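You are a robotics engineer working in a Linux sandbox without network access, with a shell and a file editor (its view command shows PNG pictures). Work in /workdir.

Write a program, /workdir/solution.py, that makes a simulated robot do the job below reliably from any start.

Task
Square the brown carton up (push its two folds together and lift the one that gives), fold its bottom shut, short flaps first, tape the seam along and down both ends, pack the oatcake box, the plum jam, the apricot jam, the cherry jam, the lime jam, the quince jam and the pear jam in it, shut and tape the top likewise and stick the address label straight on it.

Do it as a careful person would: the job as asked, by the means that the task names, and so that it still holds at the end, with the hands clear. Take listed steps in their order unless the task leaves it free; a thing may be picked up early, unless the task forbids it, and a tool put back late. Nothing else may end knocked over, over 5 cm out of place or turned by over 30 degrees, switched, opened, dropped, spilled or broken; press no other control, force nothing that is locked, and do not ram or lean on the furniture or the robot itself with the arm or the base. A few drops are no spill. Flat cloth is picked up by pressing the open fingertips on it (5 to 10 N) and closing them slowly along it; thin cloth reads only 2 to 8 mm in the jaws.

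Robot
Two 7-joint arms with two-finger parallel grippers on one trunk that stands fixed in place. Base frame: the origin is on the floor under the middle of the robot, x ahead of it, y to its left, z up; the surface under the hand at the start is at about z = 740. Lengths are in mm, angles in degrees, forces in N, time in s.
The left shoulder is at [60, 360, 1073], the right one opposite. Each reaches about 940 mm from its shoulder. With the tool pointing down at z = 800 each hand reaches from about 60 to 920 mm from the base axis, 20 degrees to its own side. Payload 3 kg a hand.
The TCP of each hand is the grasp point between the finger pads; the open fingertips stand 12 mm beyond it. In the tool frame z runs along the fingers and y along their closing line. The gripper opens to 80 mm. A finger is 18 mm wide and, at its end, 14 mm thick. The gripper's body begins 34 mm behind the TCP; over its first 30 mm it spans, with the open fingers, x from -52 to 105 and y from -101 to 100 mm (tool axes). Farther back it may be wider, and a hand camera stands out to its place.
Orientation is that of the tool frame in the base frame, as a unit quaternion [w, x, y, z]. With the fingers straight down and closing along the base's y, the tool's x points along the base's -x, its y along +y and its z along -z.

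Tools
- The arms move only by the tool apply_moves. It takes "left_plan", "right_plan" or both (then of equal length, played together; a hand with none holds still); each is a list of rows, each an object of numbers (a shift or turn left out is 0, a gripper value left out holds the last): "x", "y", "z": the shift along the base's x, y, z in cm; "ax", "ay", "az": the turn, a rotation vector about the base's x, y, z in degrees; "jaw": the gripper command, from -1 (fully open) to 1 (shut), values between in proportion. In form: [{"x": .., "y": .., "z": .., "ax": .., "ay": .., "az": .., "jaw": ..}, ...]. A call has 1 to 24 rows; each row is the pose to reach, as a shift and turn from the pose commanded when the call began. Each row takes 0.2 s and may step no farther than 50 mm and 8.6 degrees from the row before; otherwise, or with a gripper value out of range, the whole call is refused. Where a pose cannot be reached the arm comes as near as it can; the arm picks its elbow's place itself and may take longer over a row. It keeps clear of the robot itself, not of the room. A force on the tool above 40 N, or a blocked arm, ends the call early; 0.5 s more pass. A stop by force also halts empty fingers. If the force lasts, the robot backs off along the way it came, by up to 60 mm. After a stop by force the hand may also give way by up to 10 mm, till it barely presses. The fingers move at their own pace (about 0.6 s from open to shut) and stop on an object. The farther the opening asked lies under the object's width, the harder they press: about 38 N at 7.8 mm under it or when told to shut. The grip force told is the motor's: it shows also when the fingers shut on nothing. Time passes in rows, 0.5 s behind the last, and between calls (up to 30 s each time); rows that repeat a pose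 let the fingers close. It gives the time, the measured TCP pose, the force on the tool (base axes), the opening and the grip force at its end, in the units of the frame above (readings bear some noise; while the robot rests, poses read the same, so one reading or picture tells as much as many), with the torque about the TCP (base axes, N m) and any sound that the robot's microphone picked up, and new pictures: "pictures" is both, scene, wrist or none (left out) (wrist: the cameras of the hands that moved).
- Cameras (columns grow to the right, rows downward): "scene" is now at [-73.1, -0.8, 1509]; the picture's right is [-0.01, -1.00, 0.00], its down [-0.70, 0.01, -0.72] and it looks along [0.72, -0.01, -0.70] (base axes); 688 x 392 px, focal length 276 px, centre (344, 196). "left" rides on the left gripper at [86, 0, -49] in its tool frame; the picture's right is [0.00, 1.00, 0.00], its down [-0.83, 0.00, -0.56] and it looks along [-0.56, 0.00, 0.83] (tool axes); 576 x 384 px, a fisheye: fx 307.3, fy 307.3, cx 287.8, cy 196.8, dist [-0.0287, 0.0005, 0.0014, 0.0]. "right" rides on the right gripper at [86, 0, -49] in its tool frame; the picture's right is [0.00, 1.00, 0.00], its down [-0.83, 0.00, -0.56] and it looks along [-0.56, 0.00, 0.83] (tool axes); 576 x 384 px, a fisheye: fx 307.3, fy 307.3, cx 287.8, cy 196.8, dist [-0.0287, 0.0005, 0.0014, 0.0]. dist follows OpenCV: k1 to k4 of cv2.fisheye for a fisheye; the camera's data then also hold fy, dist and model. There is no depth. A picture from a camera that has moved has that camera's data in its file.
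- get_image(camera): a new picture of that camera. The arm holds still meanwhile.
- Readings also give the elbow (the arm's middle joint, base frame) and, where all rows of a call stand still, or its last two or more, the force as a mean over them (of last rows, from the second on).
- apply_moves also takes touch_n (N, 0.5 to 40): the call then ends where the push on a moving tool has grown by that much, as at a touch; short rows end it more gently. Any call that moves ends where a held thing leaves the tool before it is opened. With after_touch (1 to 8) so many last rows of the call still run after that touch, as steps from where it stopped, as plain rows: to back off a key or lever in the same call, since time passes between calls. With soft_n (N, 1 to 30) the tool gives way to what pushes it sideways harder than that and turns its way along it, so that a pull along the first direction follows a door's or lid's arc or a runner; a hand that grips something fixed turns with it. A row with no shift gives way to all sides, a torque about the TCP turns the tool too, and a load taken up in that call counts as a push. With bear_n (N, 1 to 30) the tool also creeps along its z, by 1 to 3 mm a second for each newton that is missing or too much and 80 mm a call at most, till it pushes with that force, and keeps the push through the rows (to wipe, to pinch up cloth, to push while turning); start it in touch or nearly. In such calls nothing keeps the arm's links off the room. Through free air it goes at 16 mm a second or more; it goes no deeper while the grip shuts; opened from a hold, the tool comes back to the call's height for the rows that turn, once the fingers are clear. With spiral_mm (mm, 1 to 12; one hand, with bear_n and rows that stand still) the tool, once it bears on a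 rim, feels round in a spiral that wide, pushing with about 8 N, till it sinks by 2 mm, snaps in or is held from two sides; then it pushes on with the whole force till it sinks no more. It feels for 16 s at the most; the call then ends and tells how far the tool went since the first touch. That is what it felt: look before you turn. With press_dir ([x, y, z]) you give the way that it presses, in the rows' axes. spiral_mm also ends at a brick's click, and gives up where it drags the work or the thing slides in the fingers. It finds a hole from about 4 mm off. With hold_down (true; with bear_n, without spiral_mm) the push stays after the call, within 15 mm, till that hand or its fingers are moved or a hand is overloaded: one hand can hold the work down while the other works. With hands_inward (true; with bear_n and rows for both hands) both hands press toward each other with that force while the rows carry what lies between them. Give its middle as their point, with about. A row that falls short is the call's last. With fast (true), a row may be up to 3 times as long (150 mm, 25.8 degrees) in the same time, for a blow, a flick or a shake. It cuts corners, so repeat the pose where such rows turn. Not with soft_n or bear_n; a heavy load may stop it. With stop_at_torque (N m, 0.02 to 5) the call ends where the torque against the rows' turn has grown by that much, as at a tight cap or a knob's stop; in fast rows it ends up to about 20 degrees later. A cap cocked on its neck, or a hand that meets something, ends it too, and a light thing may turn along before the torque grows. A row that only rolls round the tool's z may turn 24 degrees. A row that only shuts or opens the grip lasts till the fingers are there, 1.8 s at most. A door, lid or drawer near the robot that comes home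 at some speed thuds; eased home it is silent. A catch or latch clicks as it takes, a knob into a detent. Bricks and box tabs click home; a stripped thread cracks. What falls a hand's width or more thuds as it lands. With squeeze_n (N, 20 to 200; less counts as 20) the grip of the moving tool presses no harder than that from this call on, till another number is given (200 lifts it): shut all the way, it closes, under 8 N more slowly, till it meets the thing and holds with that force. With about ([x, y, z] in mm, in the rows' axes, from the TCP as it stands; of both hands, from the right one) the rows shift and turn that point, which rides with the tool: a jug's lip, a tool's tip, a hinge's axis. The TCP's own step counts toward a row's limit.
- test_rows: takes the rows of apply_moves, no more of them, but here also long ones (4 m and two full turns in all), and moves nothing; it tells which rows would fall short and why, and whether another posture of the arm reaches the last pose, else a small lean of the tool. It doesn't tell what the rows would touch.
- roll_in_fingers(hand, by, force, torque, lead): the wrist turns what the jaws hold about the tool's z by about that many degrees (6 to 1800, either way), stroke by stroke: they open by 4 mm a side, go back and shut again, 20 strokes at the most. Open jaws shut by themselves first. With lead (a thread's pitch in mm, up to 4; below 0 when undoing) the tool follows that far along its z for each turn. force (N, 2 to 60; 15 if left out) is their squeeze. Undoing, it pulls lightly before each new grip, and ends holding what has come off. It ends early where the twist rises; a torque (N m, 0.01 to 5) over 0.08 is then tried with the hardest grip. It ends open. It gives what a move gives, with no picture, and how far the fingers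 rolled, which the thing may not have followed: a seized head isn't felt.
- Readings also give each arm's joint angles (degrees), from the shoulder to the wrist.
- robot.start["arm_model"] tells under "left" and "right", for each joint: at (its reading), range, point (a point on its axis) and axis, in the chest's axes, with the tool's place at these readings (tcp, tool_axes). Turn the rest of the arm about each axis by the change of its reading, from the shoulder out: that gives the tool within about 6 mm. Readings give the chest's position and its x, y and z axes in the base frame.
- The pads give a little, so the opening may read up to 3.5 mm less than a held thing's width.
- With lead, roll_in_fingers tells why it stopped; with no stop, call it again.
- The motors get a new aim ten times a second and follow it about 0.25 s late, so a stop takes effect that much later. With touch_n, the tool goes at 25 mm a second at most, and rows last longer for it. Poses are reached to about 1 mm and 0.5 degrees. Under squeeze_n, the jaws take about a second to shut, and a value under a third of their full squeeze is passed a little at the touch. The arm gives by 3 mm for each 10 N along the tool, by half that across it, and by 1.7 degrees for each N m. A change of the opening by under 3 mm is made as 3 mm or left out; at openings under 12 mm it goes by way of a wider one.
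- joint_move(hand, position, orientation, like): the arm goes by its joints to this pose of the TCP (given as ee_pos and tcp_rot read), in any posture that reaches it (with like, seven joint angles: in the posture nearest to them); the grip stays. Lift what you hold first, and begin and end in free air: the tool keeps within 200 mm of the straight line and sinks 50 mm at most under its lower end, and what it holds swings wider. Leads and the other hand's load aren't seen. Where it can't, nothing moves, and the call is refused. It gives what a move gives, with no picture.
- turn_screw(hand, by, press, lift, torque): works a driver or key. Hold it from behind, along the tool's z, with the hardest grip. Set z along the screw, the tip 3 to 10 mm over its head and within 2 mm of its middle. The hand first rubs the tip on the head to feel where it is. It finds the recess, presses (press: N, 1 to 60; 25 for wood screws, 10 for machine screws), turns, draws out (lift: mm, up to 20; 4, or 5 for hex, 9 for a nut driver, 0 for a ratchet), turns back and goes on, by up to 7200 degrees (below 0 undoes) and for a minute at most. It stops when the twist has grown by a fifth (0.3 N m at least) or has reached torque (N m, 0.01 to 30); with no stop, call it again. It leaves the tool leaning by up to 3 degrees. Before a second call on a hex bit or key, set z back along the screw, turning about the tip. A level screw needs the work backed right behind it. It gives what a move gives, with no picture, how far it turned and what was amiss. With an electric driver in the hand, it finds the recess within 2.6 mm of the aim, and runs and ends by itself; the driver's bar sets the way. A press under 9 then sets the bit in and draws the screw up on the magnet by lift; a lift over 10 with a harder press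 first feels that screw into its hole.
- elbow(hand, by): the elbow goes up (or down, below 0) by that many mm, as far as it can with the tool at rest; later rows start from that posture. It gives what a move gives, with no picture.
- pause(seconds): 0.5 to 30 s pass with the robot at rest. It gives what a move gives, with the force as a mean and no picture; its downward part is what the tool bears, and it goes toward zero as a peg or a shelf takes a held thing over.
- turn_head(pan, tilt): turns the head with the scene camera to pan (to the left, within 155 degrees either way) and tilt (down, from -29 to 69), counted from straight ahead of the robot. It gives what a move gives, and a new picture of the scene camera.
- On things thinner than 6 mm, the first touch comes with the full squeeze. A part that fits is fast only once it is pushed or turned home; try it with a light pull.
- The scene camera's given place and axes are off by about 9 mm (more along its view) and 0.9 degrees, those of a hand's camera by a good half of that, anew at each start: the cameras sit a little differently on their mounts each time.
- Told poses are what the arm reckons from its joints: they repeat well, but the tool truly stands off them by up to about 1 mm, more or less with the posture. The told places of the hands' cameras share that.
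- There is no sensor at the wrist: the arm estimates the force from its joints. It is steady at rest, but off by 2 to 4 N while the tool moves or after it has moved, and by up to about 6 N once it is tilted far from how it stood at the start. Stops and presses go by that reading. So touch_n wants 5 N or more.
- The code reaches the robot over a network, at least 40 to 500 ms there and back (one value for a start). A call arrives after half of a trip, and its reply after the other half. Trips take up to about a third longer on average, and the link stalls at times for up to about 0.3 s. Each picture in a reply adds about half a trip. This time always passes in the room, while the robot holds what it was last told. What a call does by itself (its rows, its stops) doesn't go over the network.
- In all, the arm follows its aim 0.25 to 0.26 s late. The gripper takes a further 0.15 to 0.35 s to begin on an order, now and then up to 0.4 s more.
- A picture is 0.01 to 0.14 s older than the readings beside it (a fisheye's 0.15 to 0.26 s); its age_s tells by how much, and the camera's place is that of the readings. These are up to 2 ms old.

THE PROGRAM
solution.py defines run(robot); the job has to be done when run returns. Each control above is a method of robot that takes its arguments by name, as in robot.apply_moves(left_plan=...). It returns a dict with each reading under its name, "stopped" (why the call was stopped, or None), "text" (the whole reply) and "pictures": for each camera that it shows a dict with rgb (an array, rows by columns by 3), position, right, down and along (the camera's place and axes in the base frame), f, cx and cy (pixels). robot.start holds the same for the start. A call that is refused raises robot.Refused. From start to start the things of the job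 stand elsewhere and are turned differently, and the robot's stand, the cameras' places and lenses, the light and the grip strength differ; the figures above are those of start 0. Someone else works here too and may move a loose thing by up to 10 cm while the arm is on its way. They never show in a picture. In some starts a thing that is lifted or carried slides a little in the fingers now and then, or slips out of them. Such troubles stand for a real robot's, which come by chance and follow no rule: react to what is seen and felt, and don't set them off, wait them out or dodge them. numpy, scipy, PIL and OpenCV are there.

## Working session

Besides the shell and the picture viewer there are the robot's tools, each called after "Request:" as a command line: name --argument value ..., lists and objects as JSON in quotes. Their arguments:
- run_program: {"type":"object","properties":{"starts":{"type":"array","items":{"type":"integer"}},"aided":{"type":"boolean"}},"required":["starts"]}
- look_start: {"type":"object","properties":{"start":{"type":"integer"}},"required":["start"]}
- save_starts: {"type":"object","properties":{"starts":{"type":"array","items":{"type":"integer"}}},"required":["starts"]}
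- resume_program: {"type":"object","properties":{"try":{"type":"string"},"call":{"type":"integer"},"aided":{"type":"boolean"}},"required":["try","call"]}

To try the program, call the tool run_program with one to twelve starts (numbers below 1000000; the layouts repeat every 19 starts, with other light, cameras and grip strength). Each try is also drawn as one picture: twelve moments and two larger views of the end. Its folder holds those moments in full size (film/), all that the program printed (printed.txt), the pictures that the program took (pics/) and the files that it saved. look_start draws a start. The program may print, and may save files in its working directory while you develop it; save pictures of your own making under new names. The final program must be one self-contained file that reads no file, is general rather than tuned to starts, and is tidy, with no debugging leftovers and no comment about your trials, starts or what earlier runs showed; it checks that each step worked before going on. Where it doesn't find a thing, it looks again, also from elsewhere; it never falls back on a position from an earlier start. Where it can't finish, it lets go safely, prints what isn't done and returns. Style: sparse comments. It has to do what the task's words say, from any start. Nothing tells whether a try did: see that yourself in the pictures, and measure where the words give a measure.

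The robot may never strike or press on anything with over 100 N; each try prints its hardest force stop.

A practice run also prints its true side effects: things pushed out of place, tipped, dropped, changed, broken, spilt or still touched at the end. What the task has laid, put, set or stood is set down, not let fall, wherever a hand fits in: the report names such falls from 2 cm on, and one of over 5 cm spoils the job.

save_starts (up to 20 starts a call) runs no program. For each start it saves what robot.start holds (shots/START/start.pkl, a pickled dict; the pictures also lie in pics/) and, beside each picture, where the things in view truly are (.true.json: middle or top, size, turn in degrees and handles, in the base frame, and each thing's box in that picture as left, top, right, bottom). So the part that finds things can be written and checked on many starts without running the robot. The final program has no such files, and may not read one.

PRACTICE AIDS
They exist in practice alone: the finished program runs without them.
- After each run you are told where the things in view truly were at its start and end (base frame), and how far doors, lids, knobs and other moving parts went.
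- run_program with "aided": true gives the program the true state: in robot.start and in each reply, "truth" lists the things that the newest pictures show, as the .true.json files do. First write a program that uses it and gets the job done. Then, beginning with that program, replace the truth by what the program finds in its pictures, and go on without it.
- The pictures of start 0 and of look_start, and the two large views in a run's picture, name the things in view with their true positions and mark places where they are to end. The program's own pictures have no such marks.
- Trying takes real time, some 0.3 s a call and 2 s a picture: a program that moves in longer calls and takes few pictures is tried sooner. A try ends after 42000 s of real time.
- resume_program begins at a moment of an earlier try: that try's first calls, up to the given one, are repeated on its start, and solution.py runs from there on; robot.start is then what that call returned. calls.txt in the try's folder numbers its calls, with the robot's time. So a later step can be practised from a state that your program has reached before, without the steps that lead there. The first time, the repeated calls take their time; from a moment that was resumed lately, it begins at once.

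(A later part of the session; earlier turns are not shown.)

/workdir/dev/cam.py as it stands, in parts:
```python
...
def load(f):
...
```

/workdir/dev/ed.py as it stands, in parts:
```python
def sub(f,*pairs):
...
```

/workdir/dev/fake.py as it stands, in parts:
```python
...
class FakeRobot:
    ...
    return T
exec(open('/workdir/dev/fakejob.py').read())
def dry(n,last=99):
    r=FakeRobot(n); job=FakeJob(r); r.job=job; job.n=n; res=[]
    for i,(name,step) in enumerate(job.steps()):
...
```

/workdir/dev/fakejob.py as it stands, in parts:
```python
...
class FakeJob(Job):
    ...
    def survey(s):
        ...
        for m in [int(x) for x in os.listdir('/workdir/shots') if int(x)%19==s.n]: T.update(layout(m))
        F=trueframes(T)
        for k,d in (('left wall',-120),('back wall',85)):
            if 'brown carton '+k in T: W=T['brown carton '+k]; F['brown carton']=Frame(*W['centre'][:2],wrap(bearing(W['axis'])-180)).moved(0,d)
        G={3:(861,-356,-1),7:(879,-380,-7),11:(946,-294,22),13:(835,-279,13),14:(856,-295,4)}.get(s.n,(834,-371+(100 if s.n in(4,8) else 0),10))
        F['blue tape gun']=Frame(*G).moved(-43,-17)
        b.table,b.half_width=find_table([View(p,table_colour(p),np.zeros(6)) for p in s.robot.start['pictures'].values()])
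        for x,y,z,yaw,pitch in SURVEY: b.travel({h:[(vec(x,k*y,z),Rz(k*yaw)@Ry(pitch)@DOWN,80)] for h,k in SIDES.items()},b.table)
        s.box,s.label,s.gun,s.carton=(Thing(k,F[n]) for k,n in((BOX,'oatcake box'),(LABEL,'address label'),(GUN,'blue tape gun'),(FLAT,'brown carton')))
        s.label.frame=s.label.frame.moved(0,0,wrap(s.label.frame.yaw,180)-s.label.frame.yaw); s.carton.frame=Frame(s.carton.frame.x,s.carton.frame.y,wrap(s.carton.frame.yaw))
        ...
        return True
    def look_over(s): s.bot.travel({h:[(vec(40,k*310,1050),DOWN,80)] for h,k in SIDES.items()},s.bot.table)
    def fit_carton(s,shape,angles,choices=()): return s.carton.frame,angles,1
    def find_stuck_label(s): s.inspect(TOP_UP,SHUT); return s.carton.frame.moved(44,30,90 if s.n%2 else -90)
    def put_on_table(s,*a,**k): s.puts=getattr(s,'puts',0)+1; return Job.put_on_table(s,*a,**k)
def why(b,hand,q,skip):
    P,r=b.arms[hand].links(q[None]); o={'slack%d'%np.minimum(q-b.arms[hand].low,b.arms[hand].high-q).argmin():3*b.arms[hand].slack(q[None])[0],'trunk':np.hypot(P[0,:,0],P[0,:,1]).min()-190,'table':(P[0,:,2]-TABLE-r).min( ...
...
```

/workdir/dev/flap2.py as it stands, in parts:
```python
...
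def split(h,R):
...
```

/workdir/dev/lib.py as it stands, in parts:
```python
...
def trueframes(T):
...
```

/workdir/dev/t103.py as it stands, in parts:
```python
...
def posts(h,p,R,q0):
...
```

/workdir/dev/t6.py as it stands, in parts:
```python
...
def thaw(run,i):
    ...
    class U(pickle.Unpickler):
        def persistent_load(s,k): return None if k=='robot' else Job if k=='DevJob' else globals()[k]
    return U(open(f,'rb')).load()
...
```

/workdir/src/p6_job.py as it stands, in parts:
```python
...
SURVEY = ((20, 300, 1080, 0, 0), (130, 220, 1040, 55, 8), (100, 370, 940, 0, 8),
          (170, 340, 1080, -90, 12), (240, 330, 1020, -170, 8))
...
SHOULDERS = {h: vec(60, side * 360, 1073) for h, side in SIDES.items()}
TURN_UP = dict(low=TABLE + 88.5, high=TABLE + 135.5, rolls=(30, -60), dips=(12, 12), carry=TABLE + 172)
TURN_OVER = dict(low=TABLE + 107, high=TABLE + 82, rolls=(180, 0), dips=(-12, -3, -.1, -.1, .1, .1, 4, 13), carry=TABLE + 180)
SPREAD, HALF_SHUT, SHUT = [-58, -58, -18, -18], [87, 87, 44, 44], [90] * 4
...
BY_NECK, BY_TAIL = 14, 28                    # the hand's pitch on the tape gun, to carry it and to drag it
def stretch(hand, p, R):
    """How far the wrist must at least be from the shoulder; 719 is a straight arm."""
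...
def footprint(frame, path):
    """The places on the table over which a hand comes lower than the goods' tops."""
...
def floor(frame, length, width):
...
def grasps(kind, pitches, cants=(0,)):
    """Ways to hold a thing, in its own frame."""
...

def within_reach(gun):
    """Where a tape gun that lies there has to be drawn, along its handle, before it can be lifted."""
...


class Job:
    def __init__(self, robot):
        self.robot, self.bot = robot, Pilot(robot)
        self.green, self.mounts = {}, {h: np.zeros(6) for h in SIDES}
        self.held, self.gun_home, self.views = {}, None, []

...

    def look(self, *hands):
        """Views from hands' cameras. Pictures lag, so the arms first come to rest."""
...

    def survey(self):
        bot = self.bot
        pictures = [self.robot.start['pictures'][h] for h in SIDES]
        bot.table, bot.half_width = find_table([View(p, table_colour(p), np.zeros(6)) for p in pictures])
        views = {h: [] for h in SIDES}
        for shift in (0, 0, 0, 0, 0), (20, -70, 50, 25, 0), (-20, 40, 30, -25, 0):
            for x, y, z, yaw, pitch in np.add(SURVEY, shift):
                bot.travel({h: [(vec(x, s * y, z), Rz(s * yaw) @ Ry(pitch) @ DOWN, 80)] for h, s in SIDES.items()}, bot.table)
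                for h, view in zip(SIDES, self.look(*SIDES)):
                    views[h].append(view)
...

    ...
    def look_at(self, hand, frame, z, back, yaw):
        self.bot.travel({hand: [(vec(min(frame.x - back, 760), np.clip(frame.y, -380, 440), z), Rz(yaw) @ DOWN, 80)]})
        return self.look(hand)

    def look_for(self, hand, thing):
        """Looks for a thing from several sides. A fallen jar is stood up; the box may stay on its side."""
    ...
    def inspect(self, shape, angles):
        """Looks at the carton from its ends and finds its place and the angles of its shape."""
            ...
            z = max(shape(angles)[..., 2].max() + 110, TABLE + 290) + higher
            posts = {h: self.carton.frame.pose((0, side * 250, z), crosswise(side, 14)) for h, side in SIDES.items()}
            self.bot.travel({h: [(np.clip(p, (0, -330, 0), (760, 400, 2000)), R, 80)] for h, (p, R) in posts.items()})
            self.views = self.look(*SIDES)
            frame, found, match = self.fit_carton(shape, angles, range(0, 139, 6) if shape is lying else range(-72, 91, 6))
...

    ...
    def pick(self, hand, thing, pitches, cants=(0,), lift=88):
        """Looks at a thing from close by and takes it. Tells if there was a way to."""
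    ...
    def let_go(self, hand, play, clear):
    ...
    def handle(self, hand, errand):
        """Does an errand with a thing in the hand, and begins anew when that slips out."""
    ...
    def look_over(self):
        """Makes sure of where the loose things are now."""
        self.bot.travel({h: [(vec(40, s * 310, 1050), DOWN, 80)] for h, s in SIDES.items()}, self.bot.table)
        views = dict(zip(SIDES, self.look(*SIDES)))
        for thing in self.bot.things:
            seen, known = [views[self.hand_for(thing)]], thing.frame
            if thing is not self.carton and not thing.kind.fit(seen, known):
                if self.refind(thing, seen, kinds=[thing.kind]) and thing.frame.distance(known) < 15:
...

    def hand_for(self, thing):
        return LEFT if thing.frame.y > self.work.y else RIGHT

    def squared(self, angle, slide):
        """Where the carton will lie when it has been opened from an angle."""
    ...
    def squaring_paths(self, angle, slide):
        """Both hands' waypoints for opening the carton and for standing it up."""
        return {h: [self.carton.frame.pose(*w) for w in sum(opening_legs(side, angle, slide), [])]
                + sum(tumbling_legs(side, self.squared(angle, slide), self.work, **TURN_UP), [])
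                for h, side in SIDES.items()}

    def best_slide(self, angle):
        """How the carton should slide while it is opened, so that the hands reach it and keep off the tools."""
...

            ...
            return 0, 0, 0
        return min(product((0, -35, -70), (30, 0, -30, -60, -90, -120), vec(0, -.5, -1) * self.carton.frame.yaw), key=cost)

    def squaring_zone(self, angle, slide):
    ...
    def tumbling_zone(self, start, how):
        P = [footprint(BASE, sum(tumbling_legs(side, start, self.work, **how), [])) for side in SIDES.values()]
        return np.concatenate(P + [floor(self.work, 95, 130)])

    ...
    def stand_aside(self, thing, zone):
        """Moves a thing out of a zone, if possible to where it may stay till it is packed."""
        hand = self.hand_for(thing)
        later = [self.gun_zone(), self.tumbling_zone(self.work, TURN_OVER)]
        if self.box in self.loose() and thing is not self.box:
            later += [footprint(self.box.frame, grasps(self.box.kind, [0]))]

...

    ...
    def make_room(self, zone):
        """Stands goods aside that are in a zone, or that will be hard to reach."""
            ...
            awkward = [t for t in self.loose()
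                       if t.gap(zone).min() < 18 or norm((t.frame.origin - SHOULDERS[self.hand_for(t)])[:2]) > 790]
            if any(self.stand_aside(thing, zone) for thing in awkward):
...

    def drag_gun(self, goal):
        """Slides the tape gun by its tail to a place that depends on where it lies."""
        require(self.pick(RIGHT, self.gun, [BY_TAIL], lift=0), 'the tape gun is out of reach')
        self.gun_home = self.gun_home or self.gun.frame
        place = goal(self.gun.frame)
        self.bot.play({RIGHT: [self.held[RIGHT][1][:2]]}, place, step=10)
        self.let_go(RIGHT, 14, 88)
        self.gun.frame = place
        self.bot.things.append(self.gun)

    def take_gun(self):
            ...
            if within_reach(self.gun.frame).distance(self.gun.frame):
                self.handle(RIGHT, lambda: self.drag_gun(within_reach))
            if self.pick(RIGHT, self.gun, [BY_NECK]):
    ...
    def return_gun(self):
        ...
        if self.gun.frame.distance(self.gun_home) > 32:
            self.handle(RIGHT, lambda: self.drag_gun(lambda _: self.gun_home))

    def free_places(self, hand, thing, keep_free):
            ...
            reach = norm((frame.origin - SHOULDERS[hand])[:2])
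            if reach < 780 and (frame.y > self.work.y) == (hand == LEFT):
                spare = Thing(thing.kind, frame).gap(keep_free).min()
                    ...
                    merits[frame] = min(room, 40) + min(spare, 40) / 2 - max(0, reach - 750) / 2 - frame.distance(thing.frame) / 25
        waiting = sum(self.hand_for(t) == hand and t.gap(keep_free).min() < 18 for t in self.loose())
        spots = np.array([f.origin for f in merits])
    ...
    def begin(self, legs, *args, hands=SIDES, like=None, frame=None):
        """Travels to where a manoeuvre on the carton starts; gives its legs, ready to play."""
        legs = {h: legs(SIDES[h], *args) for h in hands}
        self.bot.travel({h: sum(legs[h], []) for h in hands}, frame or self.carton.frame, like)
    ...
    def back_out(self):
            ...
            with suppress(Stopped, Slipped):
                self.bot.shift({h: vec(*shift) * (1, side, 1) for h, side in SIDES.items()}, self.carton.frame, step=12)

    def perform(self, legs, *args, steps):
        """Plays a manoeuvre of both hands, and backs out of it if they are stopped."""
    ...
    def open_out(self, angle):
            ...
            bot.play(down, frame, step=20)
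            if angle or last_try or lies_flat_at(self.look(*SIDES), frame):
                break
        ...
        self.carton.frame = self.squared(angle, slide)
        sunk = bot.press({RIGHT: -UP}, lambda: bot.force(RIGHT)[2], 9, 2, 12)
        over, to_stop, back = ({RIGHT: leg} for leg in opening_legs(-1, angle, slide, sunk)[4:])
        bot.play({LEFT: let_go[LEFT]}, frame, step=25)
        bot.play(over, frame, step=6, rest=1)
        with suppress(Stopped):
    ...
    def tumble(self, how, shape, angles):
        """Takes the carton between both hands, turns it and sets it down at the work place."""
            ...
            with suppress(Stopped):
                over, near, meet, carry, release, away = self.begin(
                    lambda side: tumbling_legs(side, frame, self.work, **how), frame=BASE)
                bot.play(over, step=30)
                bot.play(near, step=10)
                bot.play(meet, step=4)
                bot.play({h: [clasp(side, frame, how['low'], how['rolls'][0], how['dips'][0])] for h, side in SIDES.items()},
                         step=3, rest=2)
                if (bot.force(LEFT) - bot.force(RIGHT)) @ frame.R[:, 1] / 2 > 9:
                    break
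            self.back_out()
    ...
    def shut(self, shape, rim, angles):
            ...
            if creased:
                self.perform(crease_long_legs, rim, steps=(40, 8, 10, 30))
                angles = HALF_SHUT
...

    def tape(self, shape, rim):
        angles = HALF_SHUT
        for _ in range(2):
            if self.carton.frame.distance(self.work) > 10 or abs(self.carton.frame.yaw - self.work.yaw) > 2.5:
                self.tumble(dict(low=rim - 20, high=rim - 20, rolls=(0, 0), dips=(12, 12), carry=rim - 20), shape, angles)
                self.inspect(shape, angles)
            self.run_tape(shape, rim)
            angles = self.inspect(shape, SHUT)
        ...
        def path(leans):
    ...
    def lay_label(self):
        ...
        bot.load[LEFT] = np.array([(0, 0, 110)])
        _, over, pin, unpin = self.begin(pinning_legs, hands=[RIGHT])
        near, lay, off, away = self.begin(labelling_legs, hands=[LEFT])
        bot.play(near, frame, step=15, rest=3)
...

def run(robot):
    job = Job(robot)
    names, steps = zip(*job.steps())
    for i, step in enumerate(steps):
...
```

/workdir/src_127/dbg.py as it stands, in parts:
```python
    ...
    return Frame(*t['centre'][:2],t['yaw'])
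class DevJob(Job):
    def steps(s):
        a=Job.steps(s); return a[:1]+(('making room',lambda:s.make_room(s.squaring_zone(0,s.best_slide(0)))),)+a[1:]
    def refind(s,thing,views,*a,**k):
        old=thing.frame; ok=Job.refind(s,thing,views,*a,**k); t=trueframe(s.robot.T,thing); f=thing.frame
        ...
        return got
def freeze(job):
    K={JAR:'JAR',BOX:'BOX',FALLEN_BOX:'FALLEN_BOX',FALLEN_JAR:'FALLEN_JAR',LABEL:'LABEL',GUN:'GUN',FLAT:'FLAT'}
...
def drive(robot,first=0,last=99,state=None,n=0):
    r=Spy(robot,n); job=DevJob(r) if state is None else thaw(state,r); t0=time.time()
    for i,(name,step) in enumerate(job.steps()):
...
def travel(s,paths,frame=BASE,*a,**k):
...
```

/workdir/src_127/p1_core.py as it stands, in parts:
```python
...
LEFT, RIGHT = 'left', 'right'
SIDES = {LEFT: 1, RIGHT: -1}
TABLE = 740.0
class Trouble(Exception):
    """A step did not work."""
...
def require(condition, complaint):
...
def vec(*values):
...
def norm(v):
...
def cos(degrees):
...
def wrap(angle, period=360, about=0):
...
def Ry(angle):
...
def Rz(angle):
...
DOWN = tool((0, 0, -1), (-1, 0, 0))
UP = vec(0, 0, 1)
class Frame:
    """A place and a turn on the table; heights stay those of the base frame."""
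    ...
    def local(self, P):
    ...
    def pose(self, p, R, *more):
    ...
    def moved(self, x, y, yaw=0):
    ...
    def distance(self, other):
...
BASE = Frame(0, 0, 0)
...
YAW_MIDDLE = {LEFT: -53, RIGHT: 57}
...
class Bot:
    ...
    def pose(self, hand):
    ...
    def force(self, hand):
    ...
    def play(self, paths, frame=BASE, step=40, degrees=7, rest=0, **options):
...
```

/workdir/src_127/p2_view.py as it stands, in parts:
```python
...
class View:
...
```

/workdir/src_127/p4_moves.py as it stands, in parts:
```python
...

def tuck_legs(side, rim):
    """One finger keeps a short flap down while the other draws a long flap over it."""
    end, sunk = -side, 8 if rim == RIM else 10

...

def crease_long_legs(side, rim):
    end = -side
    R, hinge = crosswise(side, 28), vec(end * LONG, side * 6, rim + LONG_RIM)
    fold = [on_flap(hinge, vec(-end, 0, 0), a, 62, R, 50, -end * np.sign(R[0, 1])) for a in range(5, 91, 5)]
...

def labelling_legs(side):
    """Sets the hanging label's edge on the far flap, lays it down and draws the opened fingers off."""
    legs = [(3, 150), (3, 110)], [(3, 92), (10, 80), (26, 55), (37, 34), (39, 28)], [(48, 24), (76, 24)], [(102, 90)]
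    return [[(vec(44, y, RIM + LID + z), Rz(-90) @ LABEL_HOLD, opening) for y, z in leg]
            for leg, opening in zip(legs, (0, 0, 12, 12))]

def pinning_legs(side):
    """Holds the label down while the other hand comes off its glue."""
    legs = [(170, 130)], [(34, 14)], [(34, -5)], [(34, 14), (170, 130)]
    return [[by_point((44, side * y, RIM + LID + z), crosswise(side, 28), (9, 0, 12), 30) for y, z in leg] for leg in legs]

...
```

View /workdir/v/a.png

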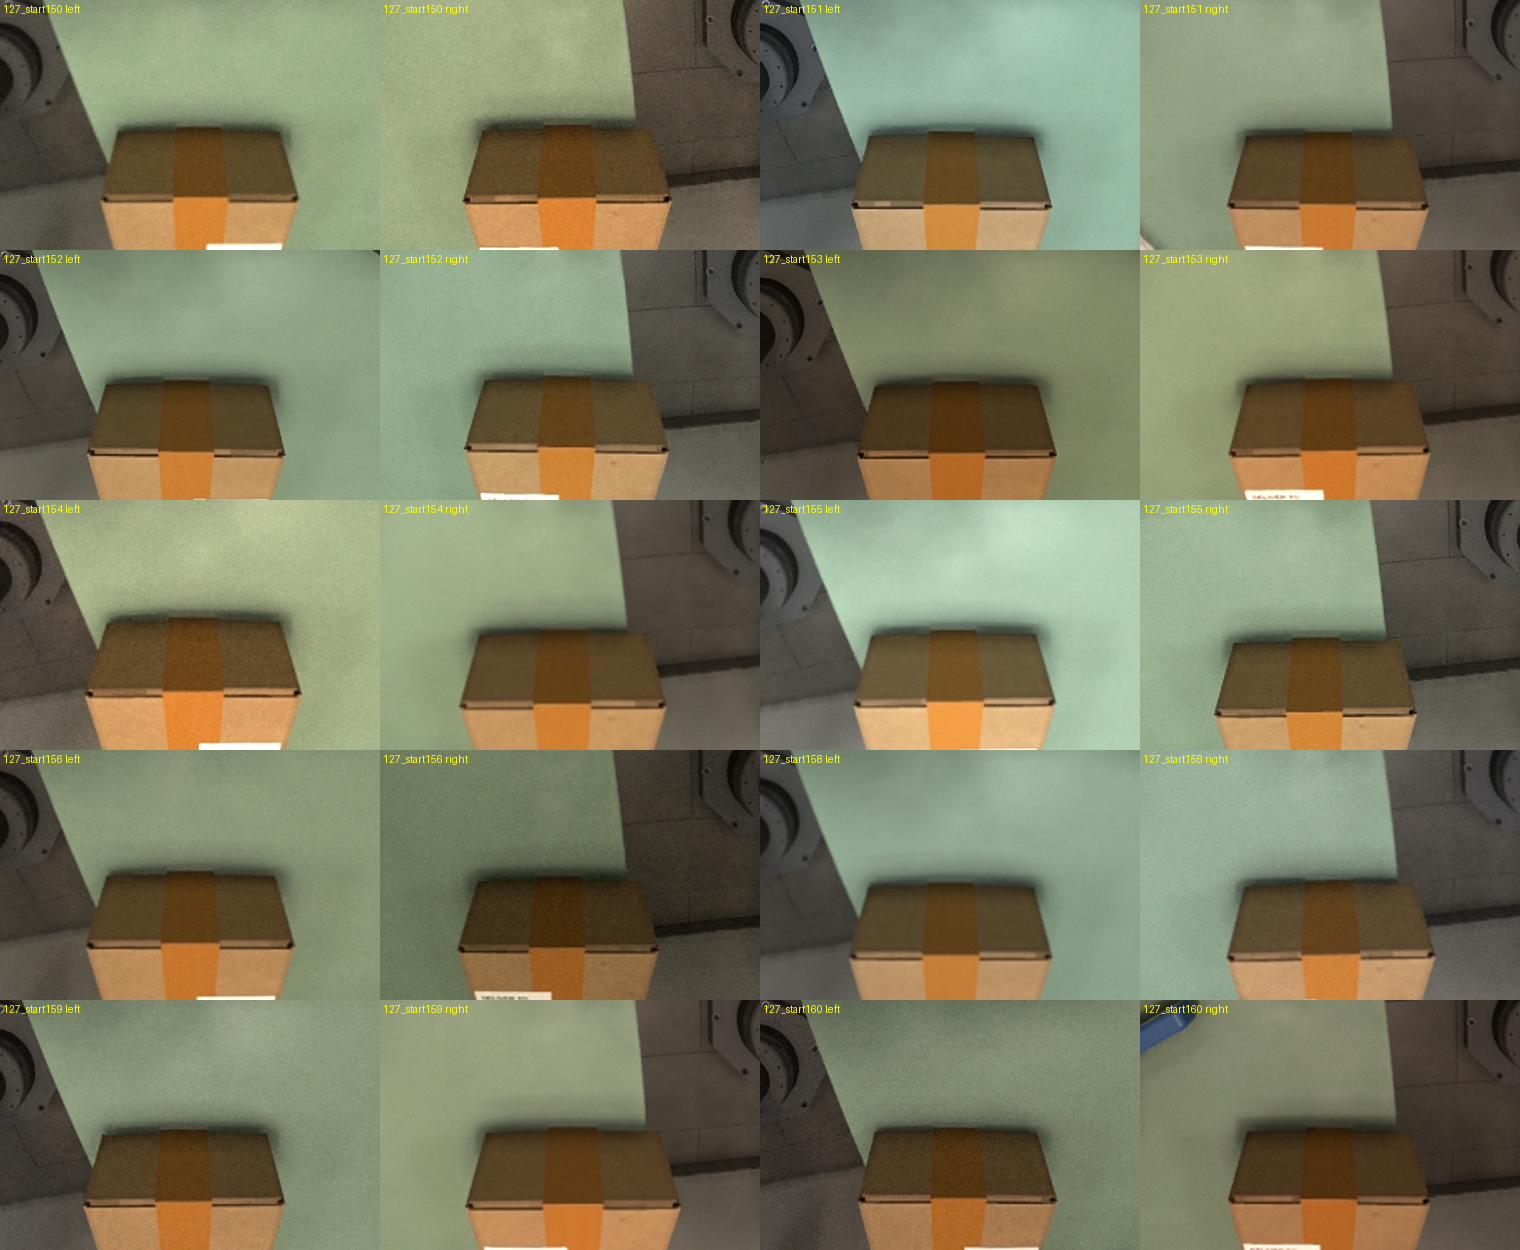

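```bash
cd /workdir/dev; cat > t110.py <<'E'
from fake import *
r=FakeRobot(5); b=Pilot(r); b.table=Frame(435,266,46); b.half_width=600
src=open('/workdir/src/p4_moves.py').read()
ns=dict(globals()); exec(src.replace('end, sunk = -side','end, sunk = side').replace('end = -side','end = side').replace('(44, ','(-44, '),ns)
def man(side):
    o={}
    for nm,rim in(('b',HIGH_RIM),('t',RIM)):
        o['short'+nm]=sum(crease_short_legs(side,rim,-2 if nm=='b' else -60),[]); o['tuck'+nm]=sum(tuck_legs(side,rim),[]); o['tuckF'+nm]=sum(ns['tuck_legs'](side,rim),[]); o['longF'+nm]=sum(ns['crease_long_legs'](side,rim),[])
        if side<0: o['tape'+nm]=sum(taping_legs(rim+LID,36,-66),[]); o['tapeW'+nm]=sum(taping_legs(rim+LID,50,-75),[])
    o['over']=sum(tumbling_legs(side,BASE,BASE,**TURN_OVER),[]); o['spS']=sum(spread_short_legs(side),[]); o['spL']=sum(spread_long_legs(side),[]); o['pinF']=sum(ns['pinning_legs'](side),[])
    return o
M=man(-1); print(' '*14,*[k.rjust(7) for k in M],'wrist-shoulder')
for x,l,yaw in product((88,),(-40,0,40),(22,26,30,34)):
    f=b.table.moved(x,b.table.local(SHOULDERS[RIGHT])[1]+l,yaw-46)
    d=min(norm(p-210*R[:,2]-SHOULDERS[LEFT]) for p,R in (f.pose(*w)[:2] for w in M['tapeWb']))
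    print(str((x,l,yaw)).ljust(14),*['%7.0f'%max(stretch(RIGHT,*f.pose(*w)[:2]) for w in P) for P in M.values()],round(d))
f=Frame(620,-3,-6); print('normal'.ljust(14),*['%7.0f'%max(stretch(RIGHT,*f.pose(*w)[:2]) for w in P) for P in M.values()])
f=Frame(672,-34,-6); print('L11'.ljust(14),*['%7.0f'%max(stretch(RIGHT,*f.pose(*w)[:2]) for w in P) for P in M.values()])
print(b.arms[RIGHT].low,b.arms[RIGHT].high)
E
python3 t110.py; python3 - <<'E'
import sys; sys.path.insert(0,'/workdir/dev')
from lib import *
import json
T=json.load(open('/workdir/dev/T5.json')); t=Frame(435,266,46)
for n,f in trueframes(T).items(): print(n,t.local(f.origin)[:2],round(wrap(f.yaw-46)))
E
```

```text
                shortb   tuckb  tuckFb  longFb   tapeb  tapeWb  shortt   tuckt  tuckFt  longFt   tapet  tapeWt    over     spS     spL    pinF wrist-shoulder
(88, -40, 22)      711     730     676     628     726     736     680     732     688     627     735     748     687     694     635     633 293
(88, -40, 26)      729     755     701     634     707     717     702     753     710     633     717     728     711     703     647     641 280
(88, -40, 30)      746     780     729     640     688     697     725     777     732     639     699     710     735     712     664     660 272
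(88, -40, 34)      763     805     756     654     670     678     748     801     754     646     681     691     760     721     683     680 267
(88, 0, 22)        698     711     659     623     738     750     668     717     671     623     748     761     669     687     628     627 267
(88, 0, 26)        715     736     681     629     719     730     685     737     693     628     729     741     693     696     637     635 253
(88, 0, 30)        733     761     708     635     701     710     708     759     715     634     711     722     717     705     650     646 242
(88, 0, 34)        750     786     736     641     682     691     731     783     737     640     693     704     741     714     668     665 235
(88, 40, 22)       687     693     644     621     753     764     661     704     657     620     762     776     654     682     624     623 245
(88, 40, 26)       704     719     666     626     734     745     673     723     678     625     743     756     677     691     631     630 229
(88, 40, 30)       721     744     689     631     715     725     693     743     700     631     725     737     701     699     641     638 216
(88, 40, 34)       738     769     717     638     696     706     715     766     722     636     707     718     724     708     656     652 206
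normal             522     510     460     474     682     695     496     526     478     475     692     708     477     529     473     471
L11                565     558     509     507     688     701     537     573     525     508     698     713     524     566     508     506
[-164.  -99. -164.    6. -164.  -33. -209.] [164.  99. 164. 174. 164. 179. 119.]
oatcake box [182.6 332. ] 61
plum jam [52.4 84. ] -60
apricot jam [ 73.3 271. ] 89
cherry jam [234.6 476.8] 7
lime jam [  96.8 -287.4] -7
quince jam [  87.9 -432.2] -24
pear jam [ 217.  -207.5] -81
address label [344.3 320. ] -6
blue tape gun [ 337.6 -365.5] -12
```

```bash
cd /workdir/dev; cat > t111.py <<'E'
from fake import *
T=Frame(435,266,46); l0=T.local(SHOULDERS[RIGHT])[1]
legs=opening_legs(-1,0,(0,0,0)); names='down meet lift letgo over stop back'.split()
for x,l,yaw in product((70,90),(-60,0,60,110),(30,38,46,54)):
    f=T.moved(x,l0+l,yaw-46)
    print((x,l,yaw),*['%s %3.0f'%(n,max(stretch(RIGHT,*f.pose(*w)[:2]) for w in P)) for n,P in zip(names,legs)])
print('mirrored')
legs=opening_legs(1,0,(0,0,0))
for x,l,yaw in product((110,),(50,100),(18,24,30)):
    f=T.moved(x,l0+l,yaw-46+180)
    print((x,l,yaw),*['%s %3.0f'%(n,max(stretch(RIGHT,*f.pose(*w)[:2]) for w in P)) for n,P in zip(names[:4],legs)], max(stretch(RIGHT,*w[:2]) for w in sum(tumbling_legs(1,f.moved(0,-47),f.moved(20,-47),**TURN_UP),[])).round())
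E
python3 t111.py
```

```text
(70, -60, 30) down 685 meet 691 lift 697 letgo 697 over 710 stop 725 back 713
(70, -60, 38) down 716 meet 722 lift 715 letgo 696 over 701 stop 711 back 703
(70, -60, 46) down 747 meet 752 lift 742 letgo 695 over 694 stop 697 back 710
(70, -60, 54) down 776 meet 781 lift 767 letgo 695 over 693 stop 685 back 723
(70, 0, 30) down 665 meet 671 lift 696 letgo 696 over 712 stop 731 back 716
(70, 0, 38) down 697 meet 703 lift 698 letgo 694 over 704 stop 717 back 706
(70, 0, 46) down 728 meet 733 lift 725 letgo 693 over 695 stop 702 back 701
(70, 0, 54) down 758 meet 763 lift 751 letgo 692 over 691 stop 689 back 714
(70, 60, 30) down 650 meet 658 lift 700 letgo 700 over 719 stop 741 back 724
(70, 60, 38) down 682 meet 688 lift 698 letgo 698 over 711 stop 727 back 714
(70, 60, 46) down 713 meet 719 lift 712 letgo 696 over 702 stop 712 back 704
(70, 60, 54) down 744 meet 749 lift 739 letgo 695 over 694 stop 698 back 709
(70, 110, 30) down 641 meet 651 lift 707 letgo 707 over 729 stop 753 back 734
(70, 110, 38) down 672 meet 679 lift 704 letgo 704 over 720 stop 739 back 724
(70, 110, 46) down 704 meet 710 lift 705 letgo 702 over 711 stop 724 back 713
(70, 110, 54) down 735 meet 741 lift 732 letgo 701 over 703 stop 710 back 709
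(90, -60, 30) down 703 meet 709 lift 717 letgo 717 over 730 stop 745 back 733
(90, -60, 38) down 735 meet 740 lift 734 letgo 716 over 721 stop 731 back 723
(90, -60, 46) down 765 meet 771 lift 760 letgo 715 over 714 stop 717 back 730
(90, -60, 54) down 794 meet 800 lift 786 letgo 715 over 713 stop 705 back 743
(90, 0, 30) down 684 meet 690 lift 716 letgo 716 over 732 stop 751 back 736
(90, 0, 38) down 716 meet 722 lift 717 letgo 714 over 724 stop 736 back 726
(90, 0, 46) down 747 meet 752 lift 744 letgo 713 over 715 stop 722 back 721
(90, 0, 54) down 777 meet 782 lift 770 letgo 712 over 711 stop 708 back 734
(90, 60, 30) down 669 meet 678 lift 720 letgo 720 over 739 stop 761 back 744
(90, 60, 38) down 701 meet 707 lift 717 letgo 717 over 730 stop 746 back 733
(90, 60, 46) down 733 meet 738 lift 732 letgo 716 over 722 stop 732 back 723
(90, 60, 54) down 763 meet 769 lift 759 letgo 715 over 714 stop 718 back 729
(90, 110, 30) down 660 meet 671 lift 726 letgo 726 over 748 stop 772 back 753
(90, 110, 38) down 692 meet 698 lift 724 letgo 724 over 739 stop 758 back 743
(90, 110, 46) down 724 meet 729 lift 725 letgo 722 over 731 stop 743 back 733
(90, 110, 54) down 755 meet 760 lift 752 letgo 720 over 723 stop 729 back 729
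mirrored
(110, 50, 18) down 653 meet 668 lift 668 letgo 647 678.0
(110, 50, 24) down 673 meet 685 lift 685 letgo 673 707.0
(110, 50, 30) down 693 meet 702 lift 703 letgo 700 738.0
(110, 100, 18) down 646 meet 663 lift 663 letgo 637 667.0
(110, 100, 24) down 666 meet 680 lift 680 letgo 662 694.0
(110, 100, 30) down 686 meet 697 lift 697 letgo 689 723.0
```

```bash
cd /workdir/dev; cat > t112.py <<'E'
from fake import *
import re
T=Frame(435,266,46); l0=T.local(SHOULDERS[RIGHT])[1]
for x,l,yaw in product((65,),(-20,0,20),(28,30,32)):
    f=T.moved(x,l0+l,yaw-46); o=[]
    for rim in HIGH_RIM,RIM:
        o+=['tape',*['%.0f'%max(stretch(RIGHT,*f.pose(*w)[:2]) for w in sum(taping_legs(rim+LID,*le),[])) for le in((36,-66),(50,-75))]]
        for dip in 12,30:
            L=tumbling_legs(-1,f,f,rim-20,rim-20,(0,0),(dip,dip),rim-20); o+=['d%d'%dip,*['%.0f'%max(stretch(RIGHT,*w[:2]) for w in P) for P in L[:3]]]
    print((x,l,yaw),*o)
for f in sorted(glob.glob('/workdir/runs/12[34]*/log.jsonl')):
    last=None; taped=False; o=[]
    for r in map(json.loads,open(f)):
        if 'run_tape' in r.get('where',''): taped=True
        if r['call']=='say' and r['text'].startswith('CARTON') and 'true' in r['text']:
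            v=np.array([float(x) for x in re.findall(r'-?\d+\.?\d*',r['text'].split('true')[1])][:3])
            if taped: o.append((v-last).round())
            last=v; taped=False
    print(f.split('/')[3][-3:],*o,end=' | ')
E
python3 t112.py
```

```text
(65, -20, 28) tape 682 692 d12 674 680 678 d30 675 668 666 tape 693 704 d12 683 697 695 d30 670 678 677
(65, -20, 30) tape 672 682 d12 688 692 690 d30 688 681 677 tape 684 695 d12 696 710 707 d30 682 690 688
(65, -20, 32) tape 663 672 d12 701 705 702 d30 700 693 689 tape 674 685 d12 709 722 719 d30 695 701 699
(65, 0, 28) tape 688 699 d12 664 670 668 d30 666 659 657 tape 699 710 d12 673 688 686 d30 661 670 668
(65, 0, 30) tape 679 689 d12 677 683 680 d30 678 671 669 tape 690 701 d12 686 700 698 d30 673 681 679
(65, 0, 32) tape 670 679 d12 691 695 693 d30 691 683 680 tape 681 692 d12 699 713 710 d30 685 693 690
(65, 20, 28) tape 696 706 d12 654 661 660 d30 657 650 649 tape 706 718 d12 664 679 678 d30 652 661 660
(65, 20, 30) tape 686 696 d12 668 674 672 d30 669 662 660 tape 697 708 d12 677 692 690 d30 664 673 671
(65, 20, 32) tape 677 687 d12 681 686 684 d30 682 675 672 tape 688 699 d12 690 704 701 d30 676 684 682
114 [-1. -2. -1.] | 122 [ 0. -2. -2.] [ 0. -1.  0.] | 125 [0. 0. 0.] [ 0. -1.  0.] | 127 [ 1.  0. -1.] [0. 0. 0.] | 131 [-2. -2.  1.] | 132 [-0. -2. -1.] [ 0. -1.  0.] | 133 [ 0. -1.  1.] | 134 [-0. -2. -2.] [ 0. -1.  0.] | 135 [ 0. -4. -1.] [ 0. -2.  0.] | 136 [ 0. -4. -1.] [ 0. -2.  0.] | 137 [-2.  0.  0.] [ 0. -1.  0.] | 139 [ 0. -4. -2.] [0. 0. 0.] | 114 [0. 0. 0.] [ 0. -2.  0.] | 131 [-2. -2.  0.] [-0. -1. -0.] | 133 [-3. -6.  2.] [-0. -1.  0.] | 140 [-2. -4.  1.] [ 0. -2.  0.] | 141 [ 1. -0.  0.] [0. 0. 0.] | 142 [-2. -0.  0.] [ 0. -2.  0.] | 143 | 144 [ 1. -4. -0.] [ 0. -2.  0.] | 145 [-1. -1.  0.] [0.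 0. 0.] | 146 [-0. -2.  0.] [ 0. -2.  0.] | 148 [-2. -2.  1.] [-0. -1.  0.] | 149 [-2. -1. -0.] | 
```

```bash
cd /workdir/dev; cat > e.py <<'E'
from ed import *
sub('p4_moves.py',
'''def crease_long_legs(side, rim):
    end = -side
''','''def crease_long_legs(side, rim, flap):
    end = -side * flap
''',
'def labelling_legs(side):','def labelling_legs(side, flap):',
"edge on the far flap,","edge on a long flap,",
'(vec(44, y, RIM + LID + z), Rz(-90)','(vec(44 * flap, y, RIM + LID + z), Rz(-90)',
'def pinning_legs(side):','def pinning_legs(side, flap):',
'by_point((44, side * y, RIM + LID + z)','by_point((44 * flap, side * y, RIM + LID + z)')
sub('p6_job.py',
'''def within_reach(gun):''','''def find_bench(robot):
    pictures = [robot.start['pictures'][h] for h in SIDES]
    return find_table([View(p, table_colour(p), np.zeros(6)) for p in pictures])


def within_reach(gun):''',
'''class Job:
    def __init__(self, robot):
''','''class Job:
    flap = 1                                 # the long flap that the right hand works on: 1 is the far one

    def __init__(self, robot):
''',
'''    def survey(self):
        bot = self.bot
        pictures = [self.robot.start['pictures'][h] for h in SIDES]
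        bot.table, bot.half_width = find_table([View(p, table_colour(p), np.zeros(6)) for p in pictures])
''','''    def stand_at(self, posts, frame):
        """Brings hands to poses to look from, or as near as the walls and their reach allow."""
        bot, paths = self.bot, {}
        for hand, post in posts.items():
            p, R = frame.pose(*post)
            x, y, z = bot.table.local(p)
            out = bot.table.at(x, np.clip(y, 180 - bot.half_width, bot.half_width - 180), z) - SHOULDERS[hand]
            places = [SHOULDERS[hand] + out * (share, share, 1) for share in np.linspace(1, .5, 51) * max(1, 340 / norm(out[:2]))]
            paths[hand] = [(min(places, key=lambda p: max(690, stretch(hand, p, R))), R, 80)]
        bot.travel(paths)

    def survey(self):
        bot = self.bot
        bot.table, bot.half_width = find_bench(self.robot)
''',
'''                bot.travel({h: [(vec(x, s * y, z), Rz(s * yaw) @ Ry(pitch) @ DOWN, 80)] for h, s in SIDES.items()}, bot.table)
''','''                self.stand_at({h: (vec(x, s * y, z), Rz(s * yaw) @ Ry(pitch) @ DOWN) for h, s in SIDES.items()}, bot.table)
''',
'''        self.bot.travel({hand: [(vec(min(frame.x - back, 760), np.clip(frame.y, -380, 440), z), Rz(yaw) @ DOWN, 80)]})
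''','''        self.stand_at({hand: (vec(min(frame.x - back, 760), frame.y, z), Rz(yaw) @ DOWN)}, BASE)
''',
'''            posts = {h: self.carton.frame.pose((0, side * 250, z), crosswise(side, 14)) for h, side in SIDES.items()}
            self.bot.travel({h: [(np.clip(p, (0, -330, 0), (760, 400, 2000)), R, 80)] for h, (p, R) in posts.items()})
''','''            self.stand_at({h: ((0, end * 250, z), crosswise(end, 14)) for h, end in self.ends().items()}, self.carton.frame)
''',
'''        self.bot.travel({h: [(vec(40, s * 310, 1050), DOWN, 80)] for h, s in SIDES.items()}, self.bot.table)
        views = dict(zip(SIDES, self.look(*SIDES)))
        for thing in self.bot.things:
            seen, known = [views[self.hand_for(thing)]], thing.frame
''','''        self.stand_at({h: (vec(40, s * 310, 1050), DOWN) for h, s in SIDES.items()}, self.bot.table)
        views = self.look(*SIDES)
        for thing in self.bot.things:
            seen, known = [min(views, key=lambda view: norm(view.position - thing.frame.origin))], thing.frame
''',
'''    def hand_for(self, thing):
        return LEFT if thing.frame.y > self.work.y else RIGHT
''','''    def hand_for(self, place):
        return LEFT if place.y > self.work.y else RIGHT

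    def ends(self):
        """The carton's end that each hand works at."""
        return {h: side * np.sign(cos(self.carton.frame.yaw)) for h, side in SIDES.items()}

    def tumbling_legs(self, end, start, how):
        goal = self.work.moved(0, 0, 180 * round((start.yaw - self.work.yaw) / 180))
        return tumbling_legs(end, start, goal, **how)
''',
'''        return {h: [self.carton.frame.pose(*w) for w in sum(opening_legs(side, angle, slide), [])]
                + sum(tumbling_legs(side, self.squared(angle, slide), self.work, **TURN_UP), [])
                for h, side in SIDES.items()}
''','''        return {h: [self.carton.frame.pose(*w) for w in sum(opening_legs(end, angle, slide), [])]
                + sum(self.tumbling_legs(end, self.squared(angle, slide), TURN_UP), [])
                for h, end in self.ends().items()}
''',
'vec(0, -.5, -1) * self.carton.frame.yaw), key=cost)','vec(0, -.5, -1) * wrap(self.carton.frame.yaw, 180)), key=cost)',
'sum(tumbling_legs(side, start, self.work, **how), [])) for side in SIDES.values()]','sum(self.tumbling_legs(end, start, how), [])) for end in (1, -1)]',
'''        hand = self.hand_for(thing)
        later = [self.gun_zone(), self.tumbling_zone(self.work, TURN_OVER)]
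''','''        hand, later = self.hand_for(thing.frame), [self.gun_zone(), self.tumbling_zone(self.work, TURN_OVER)]
''',
'SHOULDERS[self.hand_for(t)])','SHOULDERS[self.hand_for(t.frame)])',
'''    def drag_gun(self, goal):
        """Slides the tape gun by its tail to a place that depends on where it lies."""
        require(self.pick(RIGHT, self.gun, [BY_TAIL], lift=0), 'the tape gun is out of reach')
        self.gun_home = self.gun_home or self.gun.frame
        place = goal(self.gun.frame)
        self.bot.play({RIGHT: [self.held[RIGHT][1][:2]]}, place, step=10)
        self.let_go(RIGHT, 14, 88)
        self.gun.frame = place
        self.bot.things.append(self.gun)
''','''    def drag_gun(self, hand, goal):
        """Slides the tape gun by its tail to a place that depends on where it lies."""
        def errand():
            require(self.pick(hand, self.gun, [BY_TAIL], lift=0), 'the tape gun is out of reach')
            self.gun_home = self.gun_home or self.gun.frame
            place = goal(self.gun.frame)
            self.bot.play({hand: [self.held[hand][1][:2]]}, place, step=10)
            self.let_go(hand, 14, 88)
            self.gun.frame = place
            self.bot.things.append(self.gun)

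        self.handle(hand, errand)
''',
'self.handle(RIGHT, lambda: self.drag_gun(within_reach))','self.drag_gun(RIGHT, within_reach)',
'self.handle(RIGHT, lambda: self.drag_gun(lambda _: self.gun_home))','self.drag_gun(RIGHT, lambda _: self.gun_home)',
'if reach < 780 and (frame.y > self.work.y) == (hand == LEFT):','if 280 < reach < 780 and self.hand_for(frame) == hand:',
'sum(self.hand_for(t) == hand and','sum(self.hand_for(t.frame) == hand and',
'legs = {h: legs(SIDES[h], *args) for h in hands}','legs = {h: legs(self.ends()[h], *args) for h in hands}',
'vec(*shift) * (1, side, 1) for h, side in SIDES.items()}','vec(*shift) * (1, end, 1) for h, end in self.ends().items()}',
'''        bot = self.bot
        for last_try in False, False, True:
''','''        bot, (lifter, holder) = self.bot, sorted(SIDES, key=self.ends().get)
        for last_try in False, False, True:
''',
'lies_flat_at(self.look(*SIDES), frame)','lies_flat_at(self.look(holder, lifter), frame)',
'''        sunk = bot.press({RIGHT: -UP}, lambda: bot.force(RIGHT)[2], 9, 2, 12)
        over, to_stop, back = ({RIGHT: leg} for leg in opening_legs(-1, angle, slide, sunk)[4:])
        bot.play({LEFT: let_go[LEFT]}, frame, step=25)
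''','''        sunk = bot.press({lifter: -UP}, lambda: bot.force(lifter)[2], 9, 2, 12)
        over, to_stop, back = ({lifter: leg} for leg in opening_legs(-1, angle, slide, sunk)[4:])
        bot.play({holder: let_go[holder]}, frame, step=25)
''',
'''                over, near, meet, carry, release, away = self.begin(
                    lambda side: tumbling_legs(side, frame, self.work, **how), frame=BASE)
''','''                over, near, meet, carry, release, away = self.begin(self.tumbling_legs, frame, how, frame=BASE)
''',
'''[clasp(side, frame, how['low'], how['rolls'][0], how['dips'][0])] for h, side in SIDES.items()},
                         step=3, rest=2)
                if (bot.force(LEFT) - bot.force(RIGHT)) @ frame.R[:, 1] / 2 > 9:
''','''[clasp(end, frame, how['low'], how['rolls'][0], how['dips'][0])] for h, end in self.ends().items()},
                         step=3, rest=2)
                if sum(end * bot.force(h) for h, end in self.ends().items()) @ frame.R[:, 1] / 2 > 9:
''',
'self.perform(crease_long_legs, rim, steps','self.perform(crease_long_legs, rim, self.flap, steps',
'''    def tape(self, shape, rim):
        angles = HALF_SHUT
        for _ in range(2):
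            if self.carton.frame.distance(self.work) > 10 or abs(self.carton.frame.yaw - self.work.yaw) > 2.5:
                self.tumble(dict(low=rim - 20, high=rim - 20, rolls=(0, 0), dips=(12, 12), carry=rim - 20), shape, angles)
                self.inspect(shape, angles)
''','''    def align(self, shape, rim, angles):
        """Slides the carton to the work place."""
        if self.carton.frame.distance(self.work) > 10 or abs(self.carton.frame.yaw - self.work.yaw) > 2.5:
            self.tumble(dict(low=rim - 20, high=rim - 20, rolls=(0, 0), dips=[self.dip] * 2, carry=rim - 20), shape, angles)
            self.inspect(shape, angles)

    def tape(self, shape, rim):
        angles = HALF_SHUT
        for _ in range(2):
            self.align(shape, rim, angles)
''',
'''1 is the far one
''','''1 is the far one
    dip = 12                                 # of the hands, as they slide the carton
''',
'''            hand = self.hand_for(thing)
            side =''','''            hand = self.hand_for(thing.frame)
            side =''',
'self.begin(pinning_legs, hands','self.begin(pinning_legs, self.flap, hands',
'self.begin(labelling_legs, hands','self.begin(labelling_legs, self.flap, hands',
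'''def run(robot):
    job = Job(robot)
''','''class SidelongJob(Job):
    """The job at a table so far off to the left that the right arm only reaches its edge.
    The left hand does all the fetching, and the carton goes nearer to the right arm to be taped."""
    flap, dip = -1, 25

    def settle(self):
        table = self.bot.table
        nearest = table.moved(0, table.local(SHOULDERS[RIGHT])[1])
        self.work, self.taping = nearest.moved(98, 100, -25), nearest.moved(68, -10, -16)
        self.handover = self.taping.moved(65, -248)

    def hand_for(self, place):
        return LEFT

    def gun_zone(self):
        """The tape gun's lane, with the carton's place beside it."""
        places = self.handover, self.gun_home or self.gun.frame
        ends = [np.r_[footprint(f, grasps(GUN, [BY_TAIL, BY_NECK])), floor(f.moved(40, 20), 150, 62)] for f in places]
        return np.concatenate([*np.linspace(*ends, 8), floor(self.taping, 95, 130)])

    def square(self, angle=0):
        if not angle:
            self.turn_round(self.work.moved(20, -47, 180))
        super().square(angle)

    def turn_round(self, goal):
        """Slides the flat carton under two fingertips, till the fold that gives lies on the left hand's side."""
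        bot = self.bot
        for _ in range(9):
            frame = self.carton.frame
            rest = wrap(goal.yaw - frame.yaw, about=60)
            if frame.distance(goal) < 15 and abs(rest) < 4:
                return
            stage = Frame(goal.x, goal.y, frame.yaw + min(rest, 85) * (frame.distance(goal) < 60))
            self.make_room(np.concatenate([floor(frame, 136, 205)] + [floor(goal.moved(0, 0, a), 136, 205) for a in range(0, 180, 15)]))
            yaw = wrap(frame.yaw + 90, 180, YAW_MIDDLE[LEFT] - (stage.yaw - frame.yaw) / 2) - frame.yaw
            press = vec(0, 0, TABLE + 18), Rz(yaw) @ DOWN, 80
            bot.travel({LEFT: [f.pose(*offset(press, 0, 0, z)) for f, z in ((frame, 25), (frame, 0), (stage, 0))]})
            with suppress(Stopped):
                bot.press({LEFT: -UP}, lambda: bot.force(LEFT)[2], 15, 3, 30)
                bot.play({LEFT: [stage.pose(UP * bot.aim[LEFT][0][2], press[1])]}, step=10, degrees=3, rest=1)
                self.carton.frame = stage
            bot.shift({LEFT: 40 * UP}, step=10)
            self.inspect(lying, [0])
        raise Trouble('the flat carton does not come round')

    def tape(self, shape, rim):
        self.make_room(self.gun_zone())
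        self.drag_gun(LEFT, lambda _: self.handover)
        usual = self.work, self.gun_home
        self.work, self.gun_home = self.taping, self.handover
        super().tape(shape, rim)
        self.work, self.gun_home = usual
        self.align(shape, rim, SHUT)
        for _ in range(3):
            self.drag_gun(LEFT, lambda _: self.gun_home)
            self.look_for(LEFT, self.gun)
            if self.gun.frame.moved(45, 0).distance(self.gun_home.moved(45, 0)) < 25:
                return
        raise Trouble('the tape gun is not back in its place')


def run(robot):
    table, _ = find_bench(robot)
    job = SidelongJob(robot) if table.local(SHOULDERS[RIGHT])[0] < -620 else Job(robot)
''')
sub('dbg.py',
'''class DevJob(Job):
    def steps(s):
        a=Job.steps(s); return a[:1]+(('making room',lambda:s.make_room(s.squaring_zone(0,s.best_slide(0)))),)+a[1:]
''','''class DevJob(Job):
    def steps(s):
        a=Job.steps(s); return a[:1]+(('making room',lambda:s.turn_round(s.work.moved(20,-47,180)) if s.flap<0 else s.make_room(s.squaring_zone(0,s.best_slide(0)))),)+a[1:]
''',
'def freeze(job):','''class DevSide(DevJob,SidelongJob): pass
def freeze(job):''',
'job=DevJob(r) if state is None','job=(DevSide if find_bench(robot)[0].local(SHOULDERS[RIGHT])[0] < -620 else DevJob)(r) if state is None')
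E
python3 e.py
python3 - <<'E'
import re
p='/workdir/dev/fakejob.py'; s=open(p).read()
s=s.replace("F=trueframes(T)\n","if s.n==5: T.update(json.load(open('/workdir/dev/T5.json')))\n        F=trueframes(T); gun=F.get('blue tape gun')\n")
s=s.replace("Frame(*G).moved(-43,-17)\n","gun if s.n==5 else Frame(*G).moved(-43,-17)\n")
s=s.replace("        for x,y,z,yaw,pitch in SURVEY: b.travel({h:[(vec(x,k*y,z),Rz(k*yaw)@Ry(pitch)@DOWN,80)] for h,k in SIDES.items()},b.table)\n","        for x,y,z,yaw,pitch in SURVEY: s.stand_at({h:(vec(x,k*y,z),Rz(k*yaw)@Ry(pitch)@DOWN) for h,k in SIDES.items()},b.table)\n        if s.n==5: b.table,b.half_width=Frame(435,266,46),600\n")
s=s.replace("s.bot.travel({h:[(vec(40,k*310,1050),DOWN,80)] for h,k in SIDES.items()},s.bot.table)","s.stand_at({h:(vec(40,k*310,1050),DOWN) for h,k in SIDES.items()},s.bot.table)")
s=s.replace("s.carton.frame.moved(44,30,","s.carton.frame.moved(44*s.flap,30,")
s=s.replace("def why(","class FakeSide(FakeJob,SidelongJob): pass\ndef why(")
open(p,'w').write(s)
p='/workdir/dev/fake.py'; s=open(p).read(); s=s.replace("job=FakeJob(r);","job=(FakeSide if n==5 else FakeJob)(r);"); open(p,'w').write(s)
p='/workdir/dev/t6.py'; s=open(p).read(); s=s.replace("Job if k=='DevJob' else","Job if k=='DevJob' else SidelongJob if k=='DevSide' else"); open(p,'w').write(s)
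E
OMP_NUM_THREADS=1 python3 fake.py 5 0
```

```text
5: t=507 calls=187 jm=5 moved=4 FAIL taping the bottom <lambda>:781>tape:851>tape:611>run_tape:644>handle:326>get_ready:635>travel:50 no safe way for the arm
      right plan -21 from [788.5  11.  857. ] q [  5.   65.4  37.6  61.4 -41.5  50.6  13.3] entry [ 560. -300. 1080.] room -40 n=93 best 74 [ -2.   -7.9   8.6 126.3   1.3  61.6   5.8] ((74, 'wall'), 0, 0) of 2 miss 0
      right plan -2218 from [788.5  11.  857. ] q [  5.   65.4  37.6  61.4 -41.5  50.6  13.3] entry [ 570.  -20. 1220.] room 19 n=56 best -2218 [ -32.7  -22.9   68.6  127.9 -119.7   40.6  -32.2] ((-19, 'wall'), 8, 62) of 60 miss 112
    hands 4 square:822>turn_round:834>make_room:417>stand_aside:409>pick:231>travel:142
    links -0 flat carton4 left tape:848>drag_gun:449>pick:231>travel:144
    links -0 flat carton4 left tape:848>drag_gun:449>pick:241>take:248
    links -0 flat carton4 left tape:848>drag_gun:449>pick:241>take:249
    links -5 flat carton4 left tape:848>drag_gun:449
    hands 3 tape:851>tape:610>align:604>tumble:559>travel:144
0: t=1109 calls=403 jm=8 moved=6 
```

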